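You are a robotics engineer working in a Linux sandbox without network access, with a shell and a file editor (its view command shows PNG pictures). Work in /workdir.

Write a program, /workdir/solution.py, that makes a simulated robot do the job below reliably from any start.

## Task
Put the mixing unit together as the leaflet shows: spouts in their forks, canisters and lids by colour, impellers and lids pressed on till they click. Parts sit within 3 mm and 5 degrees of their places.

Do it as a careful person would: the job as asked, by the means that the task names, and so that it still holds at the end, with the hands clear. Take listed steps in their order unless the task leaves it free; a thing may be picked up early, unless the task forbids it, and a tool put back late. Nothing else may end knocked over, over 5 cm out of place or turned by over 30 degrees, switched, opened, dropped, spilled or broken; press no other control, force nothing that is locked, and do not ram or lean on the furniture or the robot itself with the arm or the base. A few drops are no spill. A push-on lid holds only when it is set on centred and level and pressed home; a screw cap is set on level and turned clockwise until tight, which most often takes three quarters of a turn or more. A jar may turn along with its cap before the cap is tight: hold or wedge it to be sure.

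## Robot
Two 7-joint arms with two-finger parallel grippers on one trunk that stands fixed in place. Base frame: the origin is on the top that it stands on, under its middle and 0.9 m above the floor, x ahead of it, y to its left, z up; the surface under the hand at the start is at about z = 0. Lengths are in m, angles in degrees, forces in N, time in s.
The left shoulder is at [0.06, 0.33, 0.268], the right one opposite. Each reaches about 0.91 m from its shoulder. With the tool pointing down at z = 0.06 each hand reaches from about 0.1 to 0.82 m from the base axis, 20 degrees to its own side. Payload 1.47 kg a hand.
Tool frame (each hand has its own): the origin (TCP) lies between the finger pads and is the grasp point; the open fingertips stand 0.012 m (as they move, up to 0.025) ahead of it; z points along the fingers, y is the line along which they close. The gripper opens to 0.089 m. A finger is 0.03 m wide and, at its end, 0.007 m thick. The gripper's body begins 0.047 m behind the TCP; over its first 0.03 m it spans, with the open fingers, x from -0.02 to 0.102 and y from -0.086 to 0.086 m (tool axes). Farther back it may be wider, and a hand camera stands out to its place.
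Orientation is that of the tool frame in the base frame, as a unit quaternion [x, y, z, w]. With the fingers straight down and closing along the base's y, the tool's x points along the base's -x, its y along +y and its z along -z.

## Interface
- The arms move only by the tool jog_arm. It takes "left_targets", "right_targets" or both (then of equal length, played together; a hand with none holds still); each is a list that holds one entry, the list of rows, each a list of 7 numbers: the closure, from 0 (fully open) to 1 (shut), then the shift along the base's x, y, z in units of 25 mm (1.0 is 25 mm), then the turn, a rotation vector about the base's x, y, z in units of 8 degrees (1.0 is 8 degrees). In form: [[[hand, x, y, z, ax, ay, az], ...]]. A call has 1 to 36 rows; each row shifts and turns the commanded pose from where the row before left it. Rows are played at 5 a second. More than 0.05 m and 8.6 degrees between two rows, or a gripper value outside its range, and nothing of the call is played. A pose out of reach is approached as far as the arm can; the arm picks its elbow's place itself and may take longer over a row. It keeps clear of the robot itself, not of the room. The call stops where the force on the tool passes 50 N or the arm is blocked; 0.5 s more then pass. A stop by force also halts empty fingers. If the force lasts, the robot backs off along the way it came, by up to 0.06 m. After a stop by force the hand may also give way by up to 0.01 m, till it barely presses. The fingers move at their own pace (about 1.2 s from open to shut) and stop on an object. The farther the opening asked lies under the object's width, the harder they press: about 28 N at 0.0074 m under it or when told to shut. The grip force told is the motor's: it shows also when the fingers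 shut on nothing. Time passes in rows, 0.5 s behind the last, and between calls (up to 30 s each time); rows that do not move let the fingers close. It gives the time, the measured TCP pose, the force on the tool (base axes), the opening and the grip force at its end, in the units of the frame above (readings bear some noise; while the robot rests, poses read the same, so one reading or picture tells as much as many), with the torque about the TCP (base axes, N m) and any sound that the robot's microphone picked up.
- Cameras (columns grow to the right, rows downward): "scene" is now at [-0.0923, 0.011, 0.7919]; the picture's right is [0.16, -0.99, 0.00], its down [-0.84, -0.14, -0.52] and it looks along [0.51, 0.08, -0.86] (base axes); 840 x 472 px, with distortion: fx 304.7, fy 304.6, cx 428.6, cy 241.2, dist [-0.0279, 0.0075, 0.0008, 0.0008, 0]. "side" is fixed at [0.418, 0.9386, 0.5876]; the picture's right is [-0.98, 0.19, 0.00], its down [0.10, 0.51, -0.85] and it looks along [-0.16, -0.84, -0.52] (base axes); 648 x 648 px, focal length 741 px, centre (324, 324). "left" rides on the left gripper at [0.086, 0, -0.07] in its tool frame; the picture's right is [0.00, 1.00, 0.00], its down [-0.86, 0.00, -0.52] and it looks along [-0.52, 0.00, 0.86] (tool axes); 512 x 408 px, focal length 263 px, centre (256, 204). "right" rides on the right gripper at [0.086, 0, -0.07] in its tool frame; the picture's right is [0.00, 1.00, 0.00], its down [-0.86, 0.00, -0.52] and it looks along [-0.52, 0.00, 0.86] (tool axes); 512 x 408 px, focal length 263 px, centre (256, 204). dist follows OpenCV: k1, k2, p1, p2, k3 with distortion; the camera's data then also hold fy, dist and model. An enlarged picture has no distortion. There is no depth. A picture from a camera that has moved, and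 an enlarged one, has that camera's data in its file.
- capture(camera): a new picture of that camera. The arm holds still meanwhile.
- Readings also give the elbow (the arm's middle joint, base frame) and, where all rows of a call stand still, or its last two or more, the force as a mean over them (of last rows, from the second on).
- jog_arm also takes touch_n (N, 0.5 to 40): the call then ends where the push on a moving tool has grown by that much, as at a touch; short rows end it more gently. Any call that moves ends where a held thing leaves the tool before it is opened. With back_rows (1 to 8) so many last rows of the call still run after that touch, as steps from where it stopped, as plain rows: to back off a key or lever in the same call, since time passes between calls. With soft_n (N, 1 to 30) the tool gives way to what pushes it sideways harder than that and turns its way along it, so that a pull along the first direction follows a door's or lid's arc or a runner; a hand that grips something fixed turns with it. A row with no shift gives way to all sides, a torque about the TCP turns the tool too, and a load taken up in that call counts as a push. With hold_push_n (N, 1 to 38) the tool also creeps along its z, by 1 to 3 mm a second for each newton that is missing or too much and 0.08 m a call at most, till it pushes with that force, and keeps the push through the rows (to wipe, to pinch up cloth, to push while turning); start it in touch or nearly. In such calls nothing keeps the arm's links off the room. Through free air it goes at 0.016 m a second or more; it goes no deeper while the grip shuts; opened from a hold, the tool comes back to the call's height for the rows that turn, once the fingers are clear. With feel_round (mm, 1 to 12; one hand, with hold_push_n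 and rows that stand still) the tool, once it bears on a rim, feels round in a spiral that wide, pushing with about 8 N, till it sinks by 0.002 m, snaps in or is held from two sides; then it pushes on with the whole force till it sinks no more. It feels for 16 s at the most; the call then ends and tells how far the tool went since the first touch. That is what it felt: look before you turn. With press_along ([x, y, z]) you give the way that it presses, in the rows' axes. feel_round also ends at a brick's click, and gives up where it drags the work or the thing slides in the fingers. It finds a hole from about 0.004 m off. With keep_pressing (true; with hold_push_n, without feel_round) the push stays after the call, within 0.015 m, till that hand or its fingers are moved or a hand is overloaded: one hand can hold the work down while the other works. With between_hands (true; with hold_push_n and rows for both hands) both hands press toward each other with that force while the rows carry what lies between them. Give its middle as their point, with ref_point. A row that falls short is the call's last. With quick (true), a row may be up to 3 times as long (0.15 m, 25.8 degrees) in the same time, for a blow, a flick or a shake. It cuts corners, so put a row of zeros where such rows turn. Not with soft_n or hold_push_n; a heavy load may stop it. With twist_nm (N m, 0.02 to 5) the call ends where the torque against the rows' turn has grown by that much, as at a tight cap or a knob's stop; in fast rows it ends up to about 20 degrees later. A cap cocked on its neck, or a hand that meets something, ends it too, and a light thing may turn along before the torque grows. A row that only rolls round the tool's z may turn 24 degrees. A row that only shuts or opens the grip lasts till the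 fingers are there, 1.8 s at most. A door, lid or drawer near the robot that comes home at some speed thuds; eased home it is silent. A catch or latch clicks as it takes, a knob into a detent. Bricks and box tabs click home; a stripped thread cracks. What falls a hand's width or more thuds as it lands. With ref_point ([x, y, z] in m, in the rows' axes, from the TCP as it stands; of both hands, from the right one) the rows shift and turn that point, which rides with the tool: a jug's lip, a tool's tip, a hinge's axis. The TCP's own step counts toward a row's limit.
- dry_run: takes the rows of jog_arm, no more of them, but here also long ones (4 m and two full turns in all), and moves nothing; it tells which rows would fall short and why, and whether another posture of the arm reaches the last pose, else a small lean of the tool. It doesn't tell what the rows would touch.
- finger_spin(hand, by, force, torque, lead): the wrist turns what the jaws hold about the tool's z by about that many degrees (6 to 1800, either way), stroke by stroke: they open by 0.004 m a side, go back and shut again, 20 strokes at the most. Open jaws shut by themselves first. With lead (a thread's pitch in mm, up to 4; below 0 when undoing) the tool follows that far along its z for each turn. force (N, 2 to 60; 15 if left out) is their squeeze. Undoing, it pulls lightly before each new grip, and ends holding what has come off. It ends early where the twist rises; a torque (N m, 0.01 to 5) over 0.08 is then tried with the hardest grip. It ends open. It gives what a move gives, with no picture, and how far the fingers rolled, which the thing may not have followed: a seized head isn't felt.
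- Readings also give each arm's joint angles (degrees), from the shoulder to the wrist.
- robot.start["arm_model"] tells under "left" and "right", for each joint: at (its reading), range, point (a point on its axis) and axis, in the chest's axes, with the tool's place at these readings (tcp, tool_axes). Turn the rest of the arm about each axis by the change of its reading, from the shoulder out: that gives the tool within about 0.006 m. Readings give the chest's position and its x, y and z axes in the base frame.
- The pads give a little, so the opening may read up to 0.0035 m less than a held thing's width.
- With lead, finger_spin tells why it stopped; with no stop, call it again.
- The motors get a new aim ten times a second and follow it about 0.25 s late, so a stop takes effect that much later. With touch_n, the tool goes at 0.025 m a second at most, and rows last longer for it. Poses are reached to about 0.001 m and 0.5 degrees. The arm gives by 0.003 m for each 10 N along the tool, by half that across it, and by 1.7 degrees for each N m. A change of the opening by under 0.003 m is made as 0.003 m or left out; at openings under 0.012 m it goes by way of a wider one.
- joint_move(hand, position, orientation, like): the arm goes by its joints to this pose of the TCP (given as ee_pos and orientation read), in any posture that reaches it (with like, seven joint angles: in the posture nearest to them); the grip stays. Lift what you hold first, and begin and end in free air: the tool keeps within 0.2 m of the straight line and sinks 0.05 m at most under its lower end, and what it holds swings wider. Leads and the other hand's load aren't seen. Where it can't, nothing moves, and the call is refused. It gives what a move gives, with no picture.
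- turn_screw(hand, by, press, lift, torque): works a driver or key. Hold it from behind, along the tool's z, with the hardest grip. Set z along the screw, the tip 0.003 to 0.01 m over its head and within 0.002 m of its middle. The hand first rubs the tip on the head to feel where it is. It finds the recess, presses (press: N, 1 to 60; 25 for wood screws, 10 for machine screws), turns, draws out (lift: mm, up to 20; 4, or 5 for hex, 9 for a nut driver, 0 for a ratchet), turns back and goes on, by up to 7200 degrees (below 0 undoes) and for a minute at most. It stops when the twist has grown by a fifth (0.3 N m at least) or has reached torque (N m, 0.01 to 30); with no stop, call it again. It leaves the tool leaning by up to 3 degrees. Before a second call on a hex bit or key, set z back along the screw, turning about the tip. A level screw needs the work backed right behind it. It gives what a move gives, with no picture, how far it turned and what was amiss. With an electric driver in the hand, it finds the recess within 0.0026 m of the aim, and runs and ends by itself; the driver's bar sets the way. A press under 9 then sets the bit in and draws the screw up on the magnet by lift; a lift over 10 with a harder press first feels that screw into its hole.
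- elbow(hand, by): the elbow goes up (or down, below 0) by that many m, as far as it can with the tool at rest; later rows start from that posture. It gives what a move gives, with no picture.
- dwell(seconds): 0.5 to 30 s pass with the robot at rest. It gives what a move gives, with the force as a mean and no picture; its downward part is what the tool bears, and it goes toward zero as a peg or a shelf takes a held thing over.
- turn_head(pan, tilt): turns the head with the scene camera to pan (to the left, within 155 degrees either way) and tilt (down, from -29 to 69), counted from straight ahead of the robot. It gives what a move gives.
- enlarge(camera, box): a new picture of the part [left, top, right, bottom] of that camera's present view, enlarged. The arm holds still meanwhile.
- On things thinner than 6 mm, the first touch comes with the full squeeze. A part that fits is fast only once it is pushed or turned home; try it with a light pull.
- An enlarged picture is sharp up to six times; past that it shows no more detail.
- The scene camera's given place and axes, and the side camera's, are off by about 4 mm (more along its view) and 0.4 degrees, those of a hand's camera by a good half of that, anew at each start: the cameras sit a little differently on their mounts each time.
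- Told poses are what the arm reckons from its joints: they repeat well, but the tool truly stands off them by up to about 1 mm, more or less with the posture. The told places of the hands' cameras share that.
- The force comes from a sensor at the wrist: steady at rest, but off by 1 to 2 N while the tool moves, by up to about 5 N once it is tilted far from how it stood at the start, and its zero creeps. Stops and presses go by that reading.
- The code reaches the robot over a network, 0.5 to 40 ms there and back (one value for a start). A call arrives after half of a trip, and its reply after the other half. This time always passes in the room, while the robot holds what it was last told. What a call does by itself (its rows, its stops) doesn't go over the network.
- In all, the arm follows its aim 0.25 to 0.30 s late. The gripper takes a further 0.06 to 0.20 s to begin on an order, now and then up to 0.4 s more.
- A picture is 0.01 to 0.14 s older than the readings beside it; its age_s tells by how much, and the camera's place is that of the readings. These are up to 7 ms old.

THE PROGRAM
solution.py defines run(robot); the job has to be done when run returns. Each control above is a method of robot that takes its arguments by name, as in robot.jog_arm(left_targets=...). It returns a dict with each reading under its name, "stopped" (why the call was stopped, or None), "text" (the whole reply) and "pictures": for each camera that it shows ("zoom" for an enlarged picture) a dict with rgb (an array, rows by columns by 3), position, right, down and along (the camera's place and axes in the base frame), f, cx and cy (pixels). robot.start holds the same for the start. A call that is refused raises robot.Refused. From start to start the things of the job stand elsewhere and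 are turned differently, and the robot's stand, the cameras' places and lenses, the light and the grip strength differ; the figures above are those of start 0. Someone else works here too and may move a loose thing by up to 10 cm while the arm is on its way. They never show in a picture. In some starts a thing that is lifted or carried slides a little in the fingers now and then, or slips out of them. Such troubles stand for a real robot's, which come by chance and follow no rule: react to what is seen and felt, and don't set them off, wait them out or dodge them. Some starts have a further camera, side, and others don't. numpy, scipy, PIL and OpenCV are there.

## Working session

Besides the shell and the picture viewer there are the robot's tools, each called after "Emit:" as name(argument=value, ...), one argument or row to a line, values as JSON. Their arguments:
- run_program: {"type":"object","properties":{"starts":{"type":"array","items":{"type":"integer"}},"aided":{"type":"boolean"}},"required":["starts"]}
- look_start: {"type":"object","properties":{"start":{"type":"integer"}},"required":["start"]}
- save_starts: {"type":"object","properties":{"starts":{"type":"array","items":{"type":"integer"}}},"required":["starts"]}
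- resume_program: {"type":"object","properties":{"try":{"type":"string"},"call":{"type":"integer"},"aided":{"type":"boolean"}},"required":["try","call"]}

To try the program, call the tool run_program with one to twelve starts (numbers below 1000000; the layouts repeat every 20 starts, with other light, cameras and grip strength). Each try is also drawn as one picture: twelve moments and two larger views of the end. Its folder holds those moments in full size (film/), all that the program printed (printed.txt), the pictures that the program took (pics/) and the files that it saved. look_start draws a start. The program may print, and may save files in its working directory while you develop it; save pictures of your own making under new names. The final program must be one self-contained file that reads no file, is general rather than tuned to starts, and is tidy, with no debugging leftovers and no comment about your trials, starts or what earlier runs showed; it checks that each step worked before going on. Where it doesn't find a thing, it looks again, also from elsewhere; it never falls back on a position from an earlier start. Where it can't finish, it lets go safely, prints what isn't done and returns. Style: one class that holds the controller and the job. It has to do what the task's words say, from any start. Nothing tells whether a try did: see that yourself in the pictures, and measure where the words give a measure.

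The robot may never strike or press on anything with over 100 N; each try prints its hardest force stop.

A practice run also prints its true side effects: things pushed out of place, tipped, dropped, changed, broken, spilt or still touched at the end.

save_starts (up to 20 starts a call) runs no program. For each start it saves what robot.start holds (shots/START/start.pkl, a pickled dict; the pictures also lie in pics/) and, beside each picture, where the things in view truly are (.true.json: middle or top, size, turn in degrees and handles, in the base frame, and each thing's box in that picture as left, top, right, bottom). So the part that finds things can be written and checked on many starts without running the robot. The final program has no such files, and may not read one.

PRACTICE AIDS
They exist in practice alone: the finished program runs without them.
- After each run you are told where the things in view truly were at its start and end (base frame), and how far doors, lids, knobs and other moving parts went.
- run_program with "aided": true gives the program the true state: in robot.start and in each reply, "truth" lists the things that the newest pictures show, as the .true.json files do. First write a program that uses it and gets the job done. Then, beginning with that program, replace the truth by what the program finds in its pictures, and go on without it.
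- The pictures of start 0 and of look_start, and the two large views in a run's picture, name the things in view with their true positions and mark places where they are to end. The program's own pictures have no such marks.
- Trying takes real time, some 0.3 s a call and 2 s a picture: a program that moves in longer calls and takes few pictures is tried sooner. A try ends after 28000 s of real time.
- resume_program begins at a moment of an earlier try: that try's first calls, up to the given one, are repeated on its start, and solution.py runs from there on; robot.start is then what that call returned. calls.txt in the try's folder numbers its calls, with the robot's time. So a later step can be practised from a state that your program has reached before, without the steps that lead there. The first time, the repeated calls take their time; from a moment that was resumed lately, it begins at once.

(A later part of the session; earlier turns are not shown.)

```bash
cd /workdir; cat src/z_job.py
```

```text
# -------------------------------------------------------------------------------------- the job

class Assembler:
    """The controller and the job. A step that doesn't work raises RuntimeError."""

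    def __init__(self, robot):
        self.robot = robot
        self.state = robot.start
        self.aim = {hand: self.tool(hand) for hand in HANDS}
        self.opening = dict.fromkeys(HANDS, FULL_GAP)
        self.parked = dict.fromkeys(HANDS, False)
        self.correction = dict.fromkeys(("scene", *HANDS), np.eye(4))
        self.base, self.chassis, self.leaflet = make_robot_base(), make_chassis(), make_leaflet()
        self.parts = make_parts(self.chassis)
        self.trays = []
        self.shunned = []
        self.hand = None
        self.held = None
        self.hold = None
        self.clicked = False

    # ---------------------------------------------------------------------------------- readings

    def tool(self, hand=None):
        hand = hand or self.hand
        pose = shift(*self.state[f"{hand}_ee_pos"])
        pose[:3, :3] = Rotation.from_quat(self.state[f"{hand}_orientation"]).as_matrix()
        return pose

    def gap(self):
        return self.state[f"{self.hand}_finger_gap"]

    def force(self):
        return np.array(self.state[f"{self.hand}_wrist_force"])

    def others(self, *left_out):
        """All things whose places are known, but for those named."""
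        things = [self.base, self.chassis, self.leaflet, *self.parts]
        return [item for item in things if item.pose is not None and not any(item is x for x in left_out)]

    def put(self, item, pose):
        """Notes where a thing is. What is mounted on it goes along."""
        for part in self.parts:
            if part.mounted and part.below is item:
                self.put(part, pose @ inverse(item.pose) @ part.pose)
        item.pose = pose
        if item is self.held:
            self.hold = inverse(self.tool()) @ pose

    # ------------------------------------------------------------------------------------ moving

    def rows(self, poses, length=0.045, angle=8.2):
        """Rows that lead the working hand from its aim through the poses, and the pose after each."""
        rows, passed = [], [self.aim[self.hand]]
        for pose in poses:
            start = passed[-1]
            step = pose[:3, 3] - start[:3, 3]
            swing = Rotation.from_matrix(pose[:3, :3] @ start[:3, :3].T).as_rotvec(degrees=True)
            count = int(max(np.linalg.norm(step) / length, np.linalg.norm(swing) / angle)) + 1
            row = np.r_[1 - self.opening[self.hand] / FULL_GAP, step / count / 0.025, swing / count / 8]
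            rows += [row.tolist()] * count
            passed += [between(start, pose, (i + 1) / count) for i in range(count)]
        return rows, passed[1:]

    def move(self, poses, loaded=False, **options):
        """Moves the working hand through the poses. Tells whether a touch, if asked for, ended it.

        Under load the arm gives, so that the hand is not expected to arrive."""
        rows, passed = self.rows(poses, 0.005 if options else 0.045)
        self.parked[self.hand] = False
        for first in range(0, len(rows), 36):
            self.state = self.robot.jog_arm(**{f"{self.hand}_targets": [rows[first:first + 36]]}, **options)
            tool, goal, stopped = self.tool(), passed[first:first + 36][-1], self.state["stopped"]
            astray = distance(tool, goal) > 0.004 and not loaded
            self.aim[self.hand] = tool if stopped or astray else between(goal, tool, 0 if loaded else 0.3)
            self.clicked |= any(sound in str(self.state.get("heard")) for sound in ("snap", "click"))
            if self.held:
                self.held.pose = tool @ self.hold
                if self.gap() < self.held.width / 1000 - 0.006:
                    self.held = None
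                    raise RuntimeError("it slipped out of the fingers")
            if stopped and "as much as was asked" in stopped:
                return True
            if stopped or astray:
                raise RuntimeError(stopped or "the arm fell short")
        return False

    def push(self, limit, done):
        """Pushes down, giving way sideways, till done() or up to a force; then takes the push off."""
        rest, first = self.force(), self.tool()
        for _ in range(10):
            *sideways, against = self.force() - rest
            if done() or against > limit - 3 or distance(first, self.tool()) > 0.012:
                break
            step = shift(*0.0002 * np.array(sideways), -min(0.004, 0.0003 * (limit - against)))
            self.move([step @ self.aim[self.hand]], loaded=True)
        self.move([shift(*(self.tool() - first)[:3, 3]) @ first], loaded=True)

    def set_opening(self, opening):
        self.opening[self.hand] = min(opening, FULL_GAP)
        self.move([self.aim[self.hand]], loaded=True)

    def route(self, end):
        """Poses that take the working hand, with its load, to the end pose over all that is known."""
        start = self.aim[self.hand]
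        wound = SIDE[self.hand] * self.state[f"{self.hand}_joint angles"][6]
        twist = wound + wrap(polar(self.hand, start)[2] - wound)
        points = hand_points(max(self.gap(), self.opening[self.hand]))
        if self.held:
            points = np.r_[points, apply(self.hold, self.held.bulk)]
        others = self.others(self.held, self.base)
        wanted = min(0.02, clearance(apply(end, points), others).min() - 0.002)
        for height in np.arange(min(start[2, 3], end[2, 3], 0.3), 0.36, 0.015):
            first, last = (shift(z=max(0, height - pose[2, 3])) @ pose for pose in (start, end))
            poses = sweep(self.hand, first, twist, last)
            swept = apply_each(poses, points)
            if swept[..., 2].min() > 0.08 and clearance(swept, others).min() > wanted:
                break
        return poses + [end]

    def travel(self, end):
        self.move(self.route(end))

    def reaches(self, *poses):
        """Whether the working hand can travel to the first pose and go on through the others."""
        way = self.route(poses[0])
        rows, _ = self.rows([*way[:-2:2], *way[-2:], *poses[1:]], 1, 90)
        reply = self.robot.dry_run(**{f"{self.hand}_targets": [rows]})
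        return not any("fall short" in key for key in reply)

    def park(self, hand):
        if not self.parked[hand]:
            self.hand, self.opening[hand] = hand, FULL_GAP
            self.travel(shift(*SHOULDER[hand], 0.3) @ turn("z", 60 * SIDE[hand]) @ shift(0.38)
                        @ turn("z", -80 * SIDE[hand]) @ DOWN)
            self.parked[hand] = True

    def use(self, hand):
        """Makes this the working hand, with the other one out of its way."""
        self.park(HANDS[hand == "left"])
        self.hand = hand

    # ----------------------------------------------------------------------------------- looking

    def look(self, camera=None, points=None, spread=0.95):
        """A view that takes in the points, or else spread focal lengths to each side."""
        camera = camera or self.hand
        whole = make_view(self.robot.start["pictures"][camera])
        middle, half = whole.centre, spread * whole.f * whole.size / whole.size[0]
        if points is not None:
            whole.pose = self.tool(camera) @ CAMERA
            pixels = project(whole, points).clip(0, whole.size)
            middle = (pixels.min(0) + pixels.max(0)) / 2
            half = whole.size * np.clip(np.max((np.ptp(pixels, axis=0) + 40) / whole.size), 0.3, 1) / 2
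        middle = np.clip(middle, half, whole.size - half)
        box = np.r_[middle - half, middle + half].round().astype(int).tolist()
        view = make_view(self.robot.enlarge(camera=camera, box=box)["pictures"]["zoom"], self.correction[camera])
        if camera in HANDS:
            view.screens = [SimpleNamespace(model=finger_screen(self.gap()), pose=self.tool())]
        return view

    def face(self, point, reach, twists):
        """Points the hand's camera at a point from that far away, at the first twist that is possible."""
        bearing = polar(self.hand, shift(*point))[1]
        for twist in twists:
            tool = turn("z", bearing + twist) @ DOWN
            tool = shift(*point - apply(tool @ CAMERA, (0, 0, reach))) @ tool
            roomy = clearance(apply(tool, hand_points(FULL_GAP)), self.others(self.held)).min() > 0.025
            if roomy and polar(self.hand, tool)[0] > 0.2 and self.reaches(tool):
                self.travel(tool)
                return True
        return False

    def track(self, view, item, radius=0.008):
        """Measures a thing that is near where it was last seen. Tells whether it is there."""
        if item is self.held:
            freedom = leeway((3, 0.5, 3), (0.5, 5, 3 if item.kind == "chamber" else 0.5), self.tool())
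        elif item is self.chassis or item.mounted:
            freedom = leeway((5, 5, 0.3), (0.1, 0.1, 2 if item.repeat else 0.1))
        else:
            freedom = leeway((5, 5, 1), (0.5, 0.5, 3 if item.repeat else 0.1))
        score, pose = follow(view, item, radius, freedom, self.others(item))
        if score > 0.3:
            self.put(item, pose)
        return score > 0.3

    def spot(self, view, item, place=None, radius=0.25):
        """Looks for a thing around a place, or where it was. Tells whether it was found."""
        place = item.pose[:3, 3] if place is None else place
        score, pose = discover(view, item, np.eye(4), self.others(item), place, radius)
        if score < item.sure:
            return False
        sight = view.pose[:3, 3] - apply(pose, item.spot)
        floor = TRAY_FLOOR * (clearance(pose[:3, 3], self.trays) < 0)
        self.put(item, shift(*sight * floor / sight[2]) @ pose)
        return True

    def confirm(self, view, item):
        """Makes sure of the chassis or of a part that is mounted on it."""
        if not self.track(view, item):
            self.spot(view, self.chassis)
            raise RuntimeError("the chassis is not where it was")

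    def overview(self):
        """Finds the chassis, the leaflet and the trays with the head's camera."""
        for hand in HANDS:
            self.park(hand)
        self.trays, seen = [], False
        for pan, down in ((0, 56), (20, 62), (-20, 62), (0, 45)):
            self.state = self.robot.turn_head(pan=pan, tilt=down)
            view = self.look("scene", spread=0.72)
            self.trays += [tray for tray in find_trays(view) if clearance(tray.pose[:3, 3], self.trays) > 0]
            if self.leaflet.pose is None:
                self.spot(view, self.leaflet, (0.4, 0, 0), 0.7)
            seen = seen or self.spot(view, self.chassis, (0.4, 0, 0), 0.7)
            if seen and len(self.trays) > 1:
                break
        if not (seen and self.trays):
            raise RuntimeError("the chassis and the trays are not to be seen")

    def calibrate(self, hand):
        """Finds how a hand's camera truly sits, from views of the chassis from three sides."""
        self.use(hand)
        views, seen = [], []
        for twist in -SIDE[self.hand] * np.array([100, 0, -100]):
            if self.face(apply(self.chassis.pose, (0, 0, 0.085)), 0.26, twist * np.array([1, 0.7, 1.3, 0.4])):
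                view = self.look(points=apply(self.chassis.pose, self.chassis.corners))
                if self.track(view, self.chassis, 0.025) or self.spot(view, self.chassis):
                    views.append(view)
                    seen.append(self.chassis.pose)
        if len(views) < 2:
            raise RuntimeError("the chassis is not where it was")
        score, correction, pose = camera_error(views, self.chassis, seen, self.others(self.chassis))
        if score < 0.27:
            raise RuntimeError("the views of the chassis don't agree")
        self.correction[self.hand] = self.correction[self.hand] @ correction
        self.put(self.chassis, pose)

    def search(self, places):
        """Looks down on the places, from one side after another, till all loose parts are found."""
        for (reach, twist), place in itertools.product(((0.36, 0), (0.3, -80), (0.3, 80)), places):
            missing = [part for part in self.parts if part.pose is None]
            if not missing:
                return
            self.use(min(HANDS, key=lambda hand: polar(hand, shift(*place))[0]))
            self.opening[self.hand] = FULL_GAP
            if self.face(place, reach, SIDE[self.hand] * (twist + np.array([0, 40, -40, 80, -80]))):
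                view = self.look()
                for part in sorted(missing, key=lambda part: -part.middle[2]):
                    if part.below.pose is not None:
                        self.spot(view, part, place)

    def stocktake(self, *places):
        """Finds all loose parts anew: at the given places, else on the trays."""
        for part in self.parts:
            if not part.mounted:
                part.pose = None
        trays = sorted(self.trays, key=lambda tray: -SIDE[self.hand] * tray.pose[1, 3])
        self.search([*places, *(tray.pose[:3, 3] for tray in trays)])

    # ---------------------------------------------------------------------------------- planning

    def room(self, part, tools, opening):
        """For each tool pose, how far the hand is from touching anything but the part."""
        points = apply_each(tools, hand_points(opening))
        return np.min([clearance(points, self.others(part, self.base)), points[..., 2] + 0.002,
                       clearance(points, [self.base]) - 0.025], axis=(0, 2))

    def shuns(self, hand, tool):
        """Whether a tool pose is much like one that has already failed."""
        return any(hand == other and distance(bad, tool) < 0.012 and np.abs(bad - tool).max() < 0.19
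                   for other, bad in self.shunned)

    def costs(self, hand, part, tools, play):
        """How awkward each tool pose is with that much play beside the part; infinite if impossible."""
        room = self.room(part, tools, part.width / 1000 + 2 * play)
        cramp = np.where(room < play / 3 - 0.001, np.inf, (np.clip(0.012 - room, 0, 1) / 0.006) ** 2)
        return cramp + [strain(hand, tool) + 40 * self.shuns(hand, tool) for tool in tools]

    def seatings(self, hand, part, grip):
        """The ways to seat a part with this grip, as (cost, hand, tool pose)."""
        tools = shift(z=part.drop) @ alike(part, part.below.pose @ part.seat) @ grip
        blind = [abs(wrap(heading(tool) - heading(self.chassis.pose))) / 80 for tool in tools]
        return [(cost, hand, tool) for cost, tool in zip(self.costs(hand, part, tools, 0.0015) + blind, tools)]

    def takings(self, part, poses):
        """The ways to take the part at each pose. A grip that can't seat it as well costs extra."""
        options = []
        for hand, (grip, cost) in itertools.product(HANDS, grips(part)):
            cost += min(30, *(option[0] for option in self.seatings(hand, part, grip))) + 0.5 * (hand != self.hand)
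            options.append([(cost + more, hand, tool)
                            for more, tool in zip(self.costs(hand, part, poses @ grip, PLAY), poses @ grip)])
        return list(zip(*options))

    def choose(self, options):
        """The tool pose of the cheapest option that its hand reaches, or None. That hand then works."""
        earlier, self.shunned = self.shunned, []
        for cost, hand, tool in sorted(options, key=lambda option: option[0]):
            if cost < np.inf and len(self.shunned) < 25 and not self.shuns(hand, tool):
                self.use(hand)
                if self.reaches(tool @ shift(z=-HOVER), tool):
                    break
                self.shunned.append((hand, tool))
        else:
            tool = None
        self.shunned += earlier
        return tool

    # ------------------------------------------------------------------------------------ taking

    def plan(self, part):
        self.opening = dict.fromkeys(HANDS, part.width / 1000 + 2 * PLAY)
        pick = self.choose(itertools.chain(*self.takings(part, alike(part, part.pose))))
        if pick is None:
            raise RuntimeError("no hand can take it where it lies")
        return pick

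    def take(self, part):
        pick = self.plan(part)
        grip = inverse(part.pose) @ pick
        self.travel(pick @ shift(z=-HOVER))
        if not self.track(self.look(spread=0.6), part):
            raise RuntimeError("it is not where it was")
        planned, pick = part.pose, part.pose @ grip
        self.move([pick @ shift(z=0.02 - HOVER), pick], touch_n=5)
        if distance(self.tool(), pick) > 0.005:
            self.shunned.append((self.hand, pick))
            raise RuntimeError("something is in the fingers' way")
        view = self.look(points=apply(part.pose, part.corners))
        if not self.track(view, part) or distance(planned, part.pose) > 0.003:
            raise RuntimeError("it is not between the fingers")
        self.set_opening(0)
        if abs(self.gap() - part.width / 1000) > 0.004:
            self.set_opening(max(self.gap(), part.width / 1000) + PLAY)
            raise RuntimeError("the fingers did not close on it")
        self.held, self.hold = part, inverse(self.tool()) @ part.pose
        self.hold[1, 3] = 0
        lifted = shift(z=0.012) @ self.aim[self.hand]
        self.move([lifted, lifted @ shift(z=-0.04)])

    def let_go(self, play):
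        self.held = None
        self.set_opening(self.gap() + 2 * play)
        self.move([self.aim[self.hand] @ shift(z=-0.045)])

    def free_places(self, part):
        """Where the part can stand for a while: on a tray or, for the long pan, across an empty bay."""
        if part.kind == "pan":
            return np.array([self.chassis.pose @ at(-64, y, 125.2) @ turn("z", angle)
                             for y in (-50, 50) for angle in (-90, 90)])
        steps = range(-120, 121, 20)
        places = np.array([shift(z=TRAY_FLOOR) @ tray.pose @ at(x, y) @ turn("z", angle) for tray, x, y, angle
                           in itertools.product(self.trays, steps, steps, range(0, 360, 30))])
        places = places[clearance(apply_each(places, part.bulk), self.trays).max(1) < -0.018]
        places = places[clearance(apply_each(places, part.bulk), self.others(part)).min(1) > 0.012]
        return places[::len(places) // 200 + 1]

    def set_down(self, part):
        """Stands the held part where it can be taken with a better grip."""
        places = self.free_places(part)
        tools = places @ inverse(self.hold)
        costs = self.costs(self.hand, part, tools, 0.004)
        costs += [min(option[0] for option in options) for options in self.takings(part, places)]
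        tool = self.choose((cost, self.hand, tool) for cost, tool in zip(costs, tools))
        if tool is None:
            raise RuntimeError("there is no place to set it down")
        place = tool @ self.hold
        self.travel(shift(z=0.03) @ tool @ shift(z=-0.04))
        view = self.look()
        self.track(view, part)
        if part.kind == "pan":
            self.confirm(view, self.chassis)
        tool = place @ inverse(self.hold)
        self.move([shift(z=0.02) @ tool, shift(z=-0.008) @ tool], touch_n=3)
        self.let_go(0.004)

    # ---------------------------------------------------------------------------------- mounting

    def over(self, seat, height):
        """The tool's pose that holds the part that high above its seat."""
        return shift(z=height) @ self.held.below.pose @ seat @ inverse(self.hold)

    def height_over(self, seat):
        return (self.tool() - self.over(seat, 0))[2, 3]

    def close_up(self, part):
        """A view of the part and its seat, which lies in the shade of the hand."""
        around = apply(part.below.pose @ part.seat, 0.05 * np.r_[np.eye(3), -np.eye(3)])
        view = self.look(points=np.r_[apply(part.pose, part.corners), around])
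        view.dim = 0.7
        return view

    def bring(self, part, seat):
        """Carries the part to just above its seat, seen to be in line with it."""
        top = max(apply(item.pose, item.corners)[:, 2].max() for item in self.others(part, self.base, self.leaflet))
        self.travel(self.over(seat, max(top + 0.015 - (part.below.pose @ seat)[2, 3], 0.05)))
        view = self.look()
        if not self.track(view, part):
            raise RuntimeError("it has turned in the fingers")
        self.confirm(view, part.below)
        for _ in range(4):
            goal = self.over(seat, 0.02)
            self.move([between(self.aim[self.hand], goal, 0.5), goal])
            view = self.close_up(part)
            if not (self.track(view, part, 0.004) and self.track(view, part.below, 0.004)):
                raise RuntimeError("it can't be seen over its seat")
            if distance(self.over(seat, 0.02), goal) < 0.003:
                return
        raise RuntimeError("it keeps shifting in the fingers")

    def insert(self, part, seat):
        """Lowers the part onto its seat by touch."""
        way = np.array([self.over(seat, height) for height in np.arange(0.016, -0.0041, -0.0005)])
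        free = np.flatnonzero(self.room(part, way, self.gap()) > 0.0004)
        self.clicked = False
        self.move([way[0], way[free.max(initial=0)]], touch_n=4)
        rest = part.drop + part.click
        self.push(10, lambda: self.height_over(seat) < rest + 0.0015)
        if self.height_over(seat) > rest + 0.0028:
            raise RuntimeError("it does not go onto its seat")

    def press(self, part):
        """Presses the part home with the tips of the shut fingers."""
        top = apply(part.pose, (0, 0, 2 * part.middle[2] + fingertip(0)))
        tool = shift(*top) @ turn("z", heading(self.tool())) @ DOWN
        self.set_opening(0)
        self.move([shift(z=0.012) @ tool])
        self.move([shift(z=-0.004) @ tool], touch_n=3)
        self.push(41 if part.click else 8, lambda: self.clicked)
        proud = (self.tool() - tool + part.pose - part.below.pose @ part.seat)[2, 3]
        self.move([shift(z=0.04) @ tool])
        self.proud = proud
        if not (self.clicked if part.click else abs(proud) < 0.002):
            raise RuntimeError("it does not go home")

    def check(self, part):
        """Looks whether the part sits on its seat."""
        seat = part.pose = part.below.pose @ part.seat
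        if not self.track(self.look(spread=0.6), part, 0.004) or distance(part.pose, seat) > part.click + 0.003:
            raise RuntimeError("it is not on its seat")

    def mount(self, part):
        for _ in range(4):
            if part.pose is None:
                raise RuntimeError("it is not to be seen")
            if not self.held:
                self.take(part)
            tool = self.choose(self.seatings(self.hand, part, inverse(self.hold)))
            if tool is not None:
                break
            self.set_down(part)
        else:
            raise RuntimeError("no grip serves to seat it")
        seat = inverse(part.below.pose) @ shift(z=-part.drop) @ tool @ self.hold
        self.bring(part, seat)
        self.insert(part, seat)
        self.let_go(0.0016 if part.drop else 0.004)
        self.check(part)
        if part.drop or part.click and not self.clicked:
            self.press(part)
        part.mounted, part.pose = True, part.below.pose @ part.seat
        self.shunned = []

    # ------------------------------------------------------------------------------ the whole job

    def recover(self, part=None):
        """Lifts the hand clear and, unless it still holds the part, finds out where things are now."""
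        self.move([shift(z=np.clip(0.3 - self.tool()[2, 3], 0, 0.06)) @ self.aim[self.hand]], loaded=True)
        if part is None:
            self.overview()
        elif not self.held:
            self.stocktake(*[] if part.pose is None else [part.pose[:3, 3] * (1, 1, 0)])

    def persist(self, step, part=None, attempts=4):
        """Does a step, starting it afresh after each setback."""
        for attempt in range(attempts):
            try:
                if attempt:
                    self.recover(part)
                return step()
            except (RuntimeError, self.robot.Refused) as setback:
                print(f"{part.name if part else 'survey'}: {setback}")
        raise RuntimeError("too many setbacks")

    def run(self):
        try:
            self.persist(self.overview)
            for hand in HANDS:
                self.persist(lambda: self.calibrate(hand))
            self.persist(self.stocktake)
            for part in self.parts:
                self.persist(lambda: self.mount(part), part)
        except RuntimeError:
            print("Not mounted:", ", ".join(part.name for part in self.parts if not part.mounted))
        if self.held:
            self.set_down(self.held)
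        self.park(self.hand)


def run(robot):
    Assembler(robot).run()
```

```bash
cd /workdir; cat src/a_geometry.py src/b_models.py; ls tools; cat tools/devhook.py
```

```text
"""Assembles the drinks machine's mixing unit in the order that its leaflet shows.

Things are found by fitting 3D models of them to the edges in camera pictures. Each part is taken
with a grip that clears its neighbours, measured again in the hand, brought over its seat with the
hand's camera, set down by touch, and checked before the next one is fetched.

Poses are 4x4 matrices in metres. A model's origin is the middle of its foot; +x is its front.
"""
import itertools
from types import SimpleNamespace

import cv2
import numpy as np
from scipy.optimize import least_squares
from scipy.spatial.transform import Rotation


# ---------------------------------------------------------------------------------------- poses

def shift(x=0.0, y=0.0, z=0.0):
    pose = np.eye(4)
    pose[:3, 3] = x, y, z
    return pose


def turn(axis, degrees):
    pose = np.eye(4)
    i, j = {"x": (1, 2), "y": (2, 0), "z": (0, 1)}[axis]
    pose[i, i] = pose[j, j] = np.cos(np.radians(degrees))
    pose[j, i] = np.sin(np.radians(degrees))
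    pose[i, j] = -pose[j, i]
    return pose


def from_twist(twist):
    """The pose for three shifts and a rotation vector."""
    pose = shift(*twist[:3])
    pose[:3, :3] = Rotation.from_rotvec(twist[3:]).as_matrix()
    return pose


def to_twist(pose):
    return np.r_[pose[:3, 3], Rotation.from_matrix(pose[:3, :3]).as_rotvec()]


def inverse(pose):
    return np.linalg.inv(pose)


def apply(pose, points):
    return np.asarray(points) @ pose[:3, :3].T + pose[:3, 3]


def apply_each(poses, points):
    poses = np.reshape(poses, (-1, 4, 4))
    return points @ poses[:, :3, :3].transpose(0, 2, 1) + poses[:, None, :3, 3]


def unit(vectors):
    return vectors / np.maximum(np.linalg.norm(vectors, axis=-1, keepdims=True), 1e-12)


def wrap(degrees, period=360.0):
    return (degrees + period / 2) % period - period / 2


def heading(pose):
    return np.degrees(np.arctan2(pose[1, 0], pose[0, 0]))


def tilt(pose):
    return np.degrees(np.arccos(np.clip(pose[2, 2], -1, 1)))


def distance(a, b):
    return np.linalg.norm(a[:3, 3] - b[:3, 3])


# --------------------------------------------------------------------------------------- meshes

def circle(radius, z, count=48):
    angles = np.arange(count) * 2 * np.pi / count
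    return np.c_[radius * np.cos(angles), radius * np.sin(angles), np.full(count, z)]


def oblong(half_x, half_y, z, corner=0.0):
    """A rectangular ring, with rounded corners if a corner radius is given."""
    ring = []
    for quarter, signs in enumerate([(1, 1), (-1, 1), (-1, -1), (1, -1)]):
        for angle in np.radians(90 * quarter + np.linspace(0, 90, 5 if corner else 1)):
            ring.append([signs[0] * (half_x - corner) + corner * np.cos(angle),
                         signs[1] * (half_y - corner) + corner * np.sin(angle), z])
    return np.array(ring)


def loft(rings, paint, pose=np.eye(4)):
    """A skin over rings (in mm) that run from the foot up the outside and down the inside.

    paint names one colour, or one for each band. Returns triangles and their colours."""
    paints = paint if isinstance(paint, list) else [paint] * (len(rings) - 1)
    triangles, colours = [], []
    for low, high, colour in zip(rings, rings[1:], paints):
        low_next, high_next = np.roll(low, -1, axis=0), np.roll(high, -1, axis=0)
        triangles += [np.stack([low, low_next, high_next], 1), np.stack([low, high_next, high], 1)]
        colours += [colour] * (2 * len(low))
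    return apply(pose, np.concatenate(triangles) / 1000), colours


def lathe(profile, paint, pose=np.eye(4), count=48):
    return loft([circle(radius, z, count) for radius, z in profile], paint, pose)


def block(xs, ys, zs, paint):
    half_x, half_y = abs(xs[1] - xs[0]) / 2, abs(ys[1] - ys[0]) / 2
    rings = [oblong(0, 0, zs[0]), oblong(half_x, half_y, zs[0]),
             oblong(half_x, half_y, zs[1]), oblong(0, 0, zs[1])]
    return loft(rings, paint, shift(np.mean(xs) / 1000, np.mean(ys) / 1000))


def mesh(*pieces, plain=()):
    """Joins lofts into a model. The plain ones hide what is behind them but give no edges."""
    triangles = np.concatenate([piece[0] for piece in pieces + tuple(plain)])
    colours = np.concatenate([piece[1] for piece in pieces + tuple(plain)])
    edged = np.arange(len(triangles)) < sum(len(piece[0]) for piece in pieces)
    normals = np.cross(triangles[:, 1] - triangles[:, 0], triangles[:, 2] - triangles[:, 0])
    areas = np.linalg.norm(normals, axis=1) / 2
    real = areas > 1e-11
    triangles, colours, areas, normals = triangles[real], colours[real], areas[real], unit(normals[real])
    owner = {}
    for face in np.flatnonzero(edged[real]):
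        corners = [tuple(corner) for corner in np.round(triangles[face], 7)]
        owner.update({(corners[i - 1], corners[i]): face for i in range(3)})
    shared = [edge for edge in owner if edge[0] < edge[1] and edge[::-1] in owner]
    ends = np.array(shared).reshape(-1, 2, 3)
    sides = np.array([(owner[edge], owner[edge[::-1]]) for edge in shared], int).reshape(-1, 2)
    bend = np.sum(normals[sides[:, 0]] * normals[sides[:, 1]], axis=1)
    sharp = (bend < 0.6) | (colours[sides[:, 0]] != colours[sides[:, 1]])
    useful = sharp | (bend < 0.9999)
    return SimpleNamespace(triangles=triangles, colours=colours, normals=normals, areas=areas,
                           ends=ends[useful], sides=sides[useful], sharp=sharp[useful])


# ------------------------------------------------------------------- the things (sizes in mm)

def at(x=0.0, y=0.0, z=0.0):
    return shift(x / 1000, y / 1000, z / 1000)


def spout(radius, start, bend, end_z, paint):
    """A pipe that runs from start to bend, both (x, z), and there turns down to end_z."""
    section = circle(radius, 0, 16)
    pivot = shift(bend[0] - radius - 0.2, 0, bend[1] - radius - 0.2)
    frames = [shift(start[0], 0, start[1])]
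    frames += [pivot @ turn("y", angle) @ shift(z=radius + 0.2) for angle in range(0, 91, 18)]
    frames += [shift(bend[0], 0, end_z) @ turn("y", 90)]
    rings = [apply(frame @ turn("y", 90), section) for frame in frames]
    return loft(rings + [np.tile([bend[0], 0, end_z], (16, 1))], paint)


def tub(profile, paint):
    """A closed body with rounded corners, from rings of (half x, half y, z, corner radius)."""
    ends = [(1e-3, 1e-3, ring[2], 1e-3) for ring in (profile[0], profile[-1])]
    return loft([oblong(*ring) for ring in [ends[0], *profile, ends[1]]], paint)


def fence(half_x, half_y, foot, knee, top, paint, pose):
    """A low wall with a lead-in that holds a part in its place."""
    profile = [(0, foot), (0, top), (1, top), (3, knee), (3, foot)]
    return loft([oblong(half_x - inset, half_y - inset, z) for inset, z in profile], paint, pose)


def solid(half_x, half_y, low, high, corner=0.0, pose=np.eye(4)):
    """An upright prism with rounded corners, for keeping clear of things."""
    return (pose @ at(z=(low + high) / 2),
            np.array([half_x, half_y, (high - low) / 2]) / 1000, corner / 1000)


def clearance(points, things):
    """How far each point is from the nearest of the things; below 0 inside one."""
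    nearest = np.full(np.shape(points)[:-1], np.inf)
    for item in things:
        for frame, half, corner in item.solids:
            x, y, z = np.moveaxis(np.abs(apply(inverse(item.pose @ frame), points)) - half, -1, 0)
            nearest = np.minimum(nearest, beyond(beyond(x + corner, y + corner) - corner, z))
    return nearest


def beyond(a, b):
    """The signed distance from a square corner, given those from its two sides."""
    return np.hypot(np.maximum(a, 0), np.maximum(b, 0)) + np.minimum(np.maximum(a, b), 0)


def thing(kind, model, solids, colour, repeat, **more):
    """What is known of one thing.

    colour is the one it is searched by, repeat the turn in degrees after which it looks the same (0 if
    round), detail a model that tells it from look-alikes, and sure the match needed for that. A part
    also has its width in the grip, the height of the fingertips over its foot (both in mm), and the
    drop that is left to its seat where the fingers can go no lower."""
    corners = np.unique(model.triangles.reshape(-1, 3).round(4), axis=0)
    middle = (corners.min(0) + corners.max(0)) / 2
    shown = model.areas * (model.colours == colour) * np.clip(model.normals[:, 2] + 0.1, 0, 1)
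    item = SimpleNamespace(
        kind=kind, name=kind, model=model, detail=model, solids=solids, colour=colour, repeat=repeat,
        bulk=np.array([*itertools.product(*map(np.linspace, corners.min(0), corners.max(0), (5, 7, 2)))]),
        corners=corners, middle=middle, radius=np.linalg.norm(corners - middle, axis=1).max(),
        spot=np.average(model.triangles.mean(1), 0, shown), patch=0.35 * np.sqrt(shown.sum()),
        sure=0.45, drop=0.0, click=0.0, pose=None, mounted=False)
    vars(item).update(more)
    return item


def make_chassis():
    pieces = [block((-118, 118), (-98, 98), (3, 6.3), ""), fence(27.7, 78.7, 8, 11, 14.8, "black", at(88))]
    solids = [solid(118, 98, 0, 6), solid(27.7, 78.7, 0, 14, pose=at(88)),
              solid(34, 94, 0, 40, pose=at(20)), solid(50, 94, 0, 126, pose=at(-64))]
    for y, colour in ((-50, "green"), (50, "brown")):
        pieces += [lathe([(19, 40), (19, 45), (17.2, 48), (0, 48)], "white", at(18, y), 24),
                   lathe([(2.95, 48), (2.95, 59), (1.95, 61), (0, 61)], "", at(18, y), 12),
                   fence(46.6, 29.7, 115, 120, 125.2, colour, at(-64, y)),
                   block((-106.8, -21.2), (y - 25.3, y + 25.3), (115, 115.6), colour)]
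        solids += [solid(19, 19, 0, 48, 19, at(18, y)), solid(3, 3, 0, 61, 3, at(18, y)),
                   solid(4, 10.6, 0, 66, pose=at(50, y))]
        for side in (-1, 1):
            top = np.array([0, 1.4 * side, 0])
            rings = [oblong(4, 2.4, 40), oblong(4, 2.4, 59), oblong(4, 1, 66) + top, oblong(0, 0, 66) + top]
            pieces.append(loft(rings, "black", at(50, y + 8.15 * side)))
    plain = [block((-114, -14), (-94, 94), (6, 115), ""), block((-14, 54), (-94, 94), (6, 40), "black")]
    return thing("chassis", mesh(*pieces, plain=plain), solids, "green", 360, sure=0.3)


def make_leaflet():
    slope = at(96) @ turn("y", -28)
    triangles, colours = block((-3, 0), (-210, 210), (0, 300), "white")
    solids = [solid(3, 210, 0, 300, pose=slope), solid(50, 210, 0, 150, pose=at(-46))]
    return thing("leaflet", mesh((apply(slope, triangles), colours)), solids, "white", 360, sure=0.3)


def make_pan():
    profile = [(20, 71, 0, 1), (22, 73, 0, 2), (24, 75, 2, 4), (24, 75, 19.7, 4), (23.7, 74.7, 20, 3.7),
               (22, 70, 19.8, 0.1), (23.5, 74, 19.5, 2)]
    body = loft([oblong(*ring) for ring in profile], ["black"] * 5 + [""])
    bars = [block((-22, 22), (y - 2, y + 2), (19.7, 19.8), "grey") for y in range(-68, 69, 8)]
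    grille = [block((-22, 22), (-71, 71), (0, 19.7), "grey")]
    return thing("pan", mesh(body, plain=grille), [solid(24, 75, 0, 20)], "grey", 180,
                 width=48, tips=13, drop=0.013, detail=mesh(body, *bars, plain=grille))


def make_impeller():
    profile = [(0, 0), (15.5, 0), (15.5, 2.9), (7, 2.9), (7, 20.5), (6.55, 21.55), (5.5, 22), (0, 22)]
    solids = [solid(15.5, 15.5, 0, 5, 15.5), solid(7, 7, 0, 22, 7)]
    return thing("impeller", mesh(lathe(profile, "red")), solids, "red", 0, width=14, tips=8, click=0.0015)


def make_chamber():
    model = mesh(lathe([(19.6, 0), (23.6, 0), (23.6, 42), (19.6, 42), (19.6, 0)], "blue"),
                 spout(4.85, (23, 19.3), (60, 17.7), 8, "blue"))
    solids = [solid(23.6, 23.6, 0, 42, 23.6), solid(21, 5, 8, 24, pose=at(44))]
    return thing("chamber", model, solids, "blue", 360, width=47, tips=19)


def make_funnel():
    profile = [(12, 0), (17, 0), (18.8, 3), (18.8, 8), (23.6, 8), (28, 22), (28, 38), (25, 38),
               (25, 22), (12, 8), (12, 0)]
    return thing("funnel", mesh(lathe(profile, "white")), [solid(28, 28, 0, 38, 28)], "white", 0,
                 width=55, tips=18)


def make_cover():
    profile = [(12, 0), (23, 0), (24.3, 2), (24.3, 6), (28, 6), (28, 16), (12, 16), (12, 0)]
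    return thing("cover", mesh(lathe(profile, "black")), [solid(28, 28, 0, 16, 28)], "black", 0,
                 width=55, tips=7)


def make_canister(colour):
    powder = "tan" if colour == "green" else "brown"
    profile = [(42.6, 26, z, 4.9) for z in (0, 15.4, 51.1, 70)] + [(40.6, 24, z, 3) for z in (70, 57.4)]
    model = mesh(tub(profile, ["", "", colour, "white", "white", "white", powder]),
                 spout(7.9, (42, 27.4), (83.5, 27.4), 17, "white"))
    solids = [solid(42.6, 26, 0, 70, 5), solid(25, 8, 17, 36, pose=at(67))]
    return thing("canister", model, solids, powder, 360, width=52, tips=40)


def make_lid(colour):
    edge = [(1.6, 6), (0.5, 6.5), (0, 7.6), (0, 13.4), (0.5, 14.5), (1.6, 15)]
    profile = [(39.5, 23, 0, 1), (39.5, 23, 6, 1)] + [(43.4 - e, 26.9 - e, z, 1.62 - e) for e, z in edge]
    return thing("lid", mesh(tub(profile, colour)), [solid(43.5, 27, 0, 15)], colour, 180,
                 sure=0.5, width=54, tips=6, click=0.002)


def make_parts(chassis):
    """The parts in the leaflet's order, each with the thing that it rests on and its seat there."""
    pan = make_pan()
    pan.below, pan.seat = chassis, at(88, 0, 8)
    lanes = []
    for y, colour, drink in ((-50, "green", "tea"), (50, "brown", "coffee")):
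        chamber, funnel, canister = make_chamber(), make_funnel(), make_canister(colour)
        lane = [(make_impeller(), chassis, at(18, y, 48)), (chamber, chassis, at(18, y, 40)),
                (funnel, chamber, at(z=34)), (make_cover(), funnel, at(z=32)),
                (canister, chassis, at(-64, y, 115.7)), (make_lid(colour), canister, at(z=64))]
        for part, below, seat in lane:
            part.name, part.below, part.seat = f"{drink} {part.kind}", below, seat
        lanes.append([part for part, _, _ in lane])
    return [pan] + [part for pair in zip(*lanes) for part in pair]


def make_robot_base():
    """The arms' columns and the head's post, in the base frame."""
    solids = [solid(42, 42, 0, 100, 42), solid(75, 22, 0, 105, pose=at(10)), solid(50, 20, 0, 700, pose=at(-5))]
    columns = []
    for y in (-330, 330):
        solids.append(solid(47, 47, 0, 320, 47, at(60, y)))
        columns.append(lathe([(65, 0), (65, 12), (47, 12), (47, 170), (70, 220), (70, 320), (0, 320)],
                             "", at(60, y), 12))
    base = thing("robot", mesh(plain=columns), solids, "", 360)
    base.pose = np.eye(4)
    return base


# -------------------------------------------------------------------------------------- the hand

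HANDS = ("left", "right")
SHOULDER = {"left": np.array([0.06, 0.33]), "right": np.array([0.06, -0.33])}
SIDE = {"left": 1, "right": -1}
WRIST = np.array([0, 0, -0.247])
FULL_GAP = 0.089
HOVER = 0.07
PLAY = 0.006
TRAY_FLOOR = 0.004
DOWN = turn("x", 180)
CAMERA = shift(0.086, 0, -0.0707) @ turn("y", -31.07) @ turn("z", 90)


def fingertip(gap):
    """How far the fingertips stand ahead of the TCP at an opening."""
    return np.interp(gap * 1000, [0, 13, 31, 48.6, 62, 76, 89], [24.4, 25.2, 25.2, 23.4, 21.2, 17.3, 12.5]) / 1000


def finger_screen(gap):
    """The fingers as a model that hides things from the hand's camera."""
    pad, tip = gap * 500 + 0.8, fingertip(gap) * 1000
    pieces = []
    for side in (-1, 1):
        pieces += [block((-17, 17), (side * pad, side * (pad + 8)), (tip - 43, tip + 1), ""),
                   block((-9, 9), (side * pad, side * (pad + 15)), (tip - 43, tip - 9), ""),
                   block((-16, 16), (side * pad, side * (pad + 20)), (tip - 75, tip - 40), ""),
                   block((-8, 8), (side * pad, side * (pad + 50)), (tip - 75, tip - 48), "")]
    return mesh(plain=pieces)


def hand_points(gap):
    """Points on the outside of the hand, in the tool frame."""
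    pad, tip = gap * 500, fingertip(gap) * 1000
    knuckle = [np.interp(gap * 1000, (13, 56, 89), values) for values in ((59, 76, 87), (-44, -55, -70))]
    sheets = [((-16, -8, 0, 8, 16), (pad, tip), (pad + 7.5, tip), 2),
              ((-16, 16), (pad + 7.5, tip), (pad + 7.5, tip - 42), 5),
              ((-8, 8), (pad + 14, tip - 10), (pad + 14, tip - 42), 4),
              ((-8, 8), (pad + 14, tip - 42), knuckle, 6),
              ((-24, 0, 24), (8, -47), (53, -47), 4),
              ((-57, -30, 30), (20, -83), (20, -120), 2),
              ((76, 92, 108), (14, -66), (14, -100), 2),
              ((-35, 35), (35, -150), (35, -290), 5)]
    return np.array([(x, side * y, z) for xs, start, end, count in sheets
                     for x in xs for y, z in np.linspace(start, end, count) for side in (-1, 1)]) / 1000


def grips(part):
    """Ways to hold a part: the tool's pose in the part's frame, and a cost for being unusual."""
    spins = {"pan": (90,), "canister": (0, 180), "chamber": (0, 180, -20, 20, 160, 200, -40, 40)}
    offsets = {"pan": (0, -22, 22, -58, 58), "canister": (0, -15, 15), "lid": (0, -12, 12)}
    for spin, offset, lean in itertools.product(spins.get(part.kind, (0,)), offsets.get(part.kind, (0,)),
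                                                (0, -12, 12, -24, 24, -36, 36)):
        corner = np.sign(lean) * max(2, 16 - 0.6 * abs(lean))
        grip = (turn("z", spin) @ at(offset + corner, 0, part.tips) @ turn("y", lean)
                @ shift(-0.016 * np.sign(lean), 0, fingertip(part.width / 1000)) @ DOWN)
        yield grip, max(lean / 8, -lean / 12) + abs(offset) / 15 + abs(wrap(spin, 180)) / 30


def alike(part, pose, step=10):
    """The poses in which the part looks as it does in this one."""
    return np.array([pose @ turn("z", angle) for angle in range(0, 360, part.repeat or step)])


def polar(hand, tool):
    """The wrist's distance and bearing from the shoulder, and the hand's twist against that bearing."""
    x, y = apply(tool, WRIST)[:2] - SHOULDER[hand]
    bearing = np.degrees(np.arctan2(y, x))
    return np.hypot(x, y), bearing, wrap(heading(tool) - bearing)


def strain(hand, tool):
    """A cost for a pose near the ends of the arm's reach or of the wrist's turn."""
    radius, _, twist = polar(hand, tool)
    excess = [(abs(twist) - 120) / 28, (0.23 - radius) / 0.025, (radius - 0.5) / 0.1]
    return radius + np.sum(np.maximum(excess, 0) ** 2) if 0.18 < radius < 0.7 else np.inf


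def between(start, end, share):
    """The pose that share of the way from start to end."""
    return start @ from_twist(share * to_twist(inverse(start) @ end))


def sweep(hand, start, start_twist, end):
    """Poses from start to end that swing round the shoulder and never wind the wrist past its stop."""
    a, b = (np.array([*polar(hand, tool), apply(tool, WRIST)[2]]) for tool in (start, end))
    a[2] = start_twist
    leans = [turn("z", -heading(tool)) @ shift(*-tool[:3, 3]) @ tool for tool in (start, end)]
    count = max(abs(b[1] + b[2] - a[1] - a[2]) / 7.5, distance(start, end) / 0.04, 1)
    poses = []
    for share in np.linspace(0, 1, int(np.ceil(count)) + 1):
        radius, bearing, twist, height = a + share * (b - a)
        poses.append(shift(*SHOULDER[hand], height) @ turn("z", bearing) @ shift(radius) @ turn("z", twist)
                     @ between(*leans, share) @ shift(*-WRIST))
    return poses
ag.py
build.sh
cal.py
col.py
col2.py
col3.py
det.py
det2.py
devbase.py
devhook.py
lg.sh
lib.py
mont.py
pm.py
rob.py
rob2.sh
shape.py
shape2.py
shape3.py
show.py
side.py
sm.sh
t1.py
t2.py
t3.py
t4.py
t5.py
t6.py
t7.py
t8.py
t9.py
tr.py
tri.py


# ---- DEV HOOKS
import pickle, time, traceback
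_LOG=open('log.txt','w'); _PICS=[]; _A=[None]
def _log(*a): print(*a,file=_LOG,flush=True)
def _f(T): 
    t=to_twist(T); return '['+' '.join(f'{v:.1f}' for v in np.r_[t[:3]*1000,np.degrees(t[3:])])+']'
def _p(T): return f'({T[0,3]*1000:.1f},{T[1,3]*1000:.1f},{T[2,3]*1000:.1f} h{heading(T):.1f} t{min(tilt(T),180-tilt(T)):.1f})'
class _Robot:
    def __init__(s,r): s._r=r; s.start=r.start; s.Refused=r.Refused; s.n=0
    def __getattr__(s,name):
        def call(**k):
            s.n+=1
            try: r=getattr(s._r,name)(**k)
            except Exception as e: _log(f'  #{s.n}',name,'REFUSED',e); raise
            A=_A[0]; h=A.hand
            known=('ee_pos','orientation','wrist_','finger_','joint angles','elbow','chest','head pan','pictures','text','time','stopped','truth','joints allow','taken','mean force')
            ex={a:b for a,b in r.items() if not any(w in a for w in known)}
            o={a:(len(b[0]) if 'targets' in a else b) for a,b in k.items()}
            if 'time' in r and h: _log(f'  #{s.n} t{r["time"]}',name,*[f'{a}={b}' for a,b in o.items()],np.round(np.array(r[h+'_ee_pos'])*1000,1).tolist(),'F',r[h+'_wrist_force'],'g',r[h+'_finger_gap'],'J',np.round(r[h+'_joint angles']).astype(int).tolist(),(r['stopped'] or '').replace('the force on the tool changed by as much as was asked','TOUCH')[:150].split('; the commanded')[0],ex or '')
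            elif name=='dry_run' and any('short' in a for a in ex): _log(f'  #{s.n} dry',str(ex)[:260])
            return r
        return call
_follow,_discover=follow,discover
_depth=[0]
def follow(view,item,*a):
    r=_follow(view,item,*a)
    _log(f'    reg {item.name} {r[0]:.2f} d',_f(inverse(item.pose)@r[1])); _PICS[view.k]['fits'].append((item.name,r[0],r[1]))
    return r
def discover(view,item,*a,**k):
    _depth[0]+=1; t=time.process_time(); r=_discover(view,item,*a,**k); _depth[0]-=1
    if r[0]>0.25: _log(f'    disc {item.name} {r[0]:.2f}',_p(r[1]),f'{time.process_time()-t:.1f}s'); _PICS[view.k]['fits'].append((item.name,r[0],r[1]))
    return r
class _Dev(Assembler):
    def look(s,camera=None,*a,**k):
        v=super().look(camera,*a,**k); v.k=len(_PICS); cam=camera or s.hand
        _PICS.append(dict(n=s.robot.n,cam=cam,pose=v.pose,told=v.told,f=v.f,centre=v.centre,tool=s.tool(),gap=s.gap(),things={i.name:i.pose for i in s.others()},fits=[],dim=v.dim,held=s.held.name if s.held else None,step=s._step))
        _log(f'  #{s.robot.n} pic {v.k} {cam} f{v.f:.0f}'); return v
def _wrap(name):
    def f(s,*a,**k):
        lab=name+' '+' '.join(x.name for x in a if hasattr(x,'name')); _log(lab.upper() if name=='mount' else ' '+lab,s.hand); s._step=lab
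        try: r=getattr(Assembler,name)(s,*a,**k)
        except RuntimeError as e:
            if not hasattr(e,'logged'): _log(' !!',e); e.logged=1
            raise
        if name=='plan': _log('    pick',s.hand,_p(r),'polar',np.round(polar(s.hand,r),2))
        if name=='calibrate': _log('    corr',_f(s.correction[s.hand]),'chassis',_p(s.chassis.pose))
        if name=='insert': _log('    height',round(s.height_over(a[1])*1000,2))
        if name=='press': _log('    proud',round(getattr(s,'proud',0)*1000,2))
        return r
    setattr(_Dev,name,f)
for _n in 'stocktake overview calibrate search plan take bring insert let_go check mount press recover set_down find right_up hand_over'.split():
    if hasattr(Assembler,_n): _wrap(_n)
def run(robot):
    t=time.time(); _A[0]=A=_Dev(_Robot(robot)); A._step=''
    try: A.run()
    except Exception: _log(traceback.format_exc()); print('CRASH')
    finally:
        pickle.dump(_PICS,open('pics.pkl','wb')); _log('END mounted',sum(p.mounted for p in A.parts),'sim',A.state['time'],'real',round(time.time()-t),'cpu',round(time.process_time()))
```

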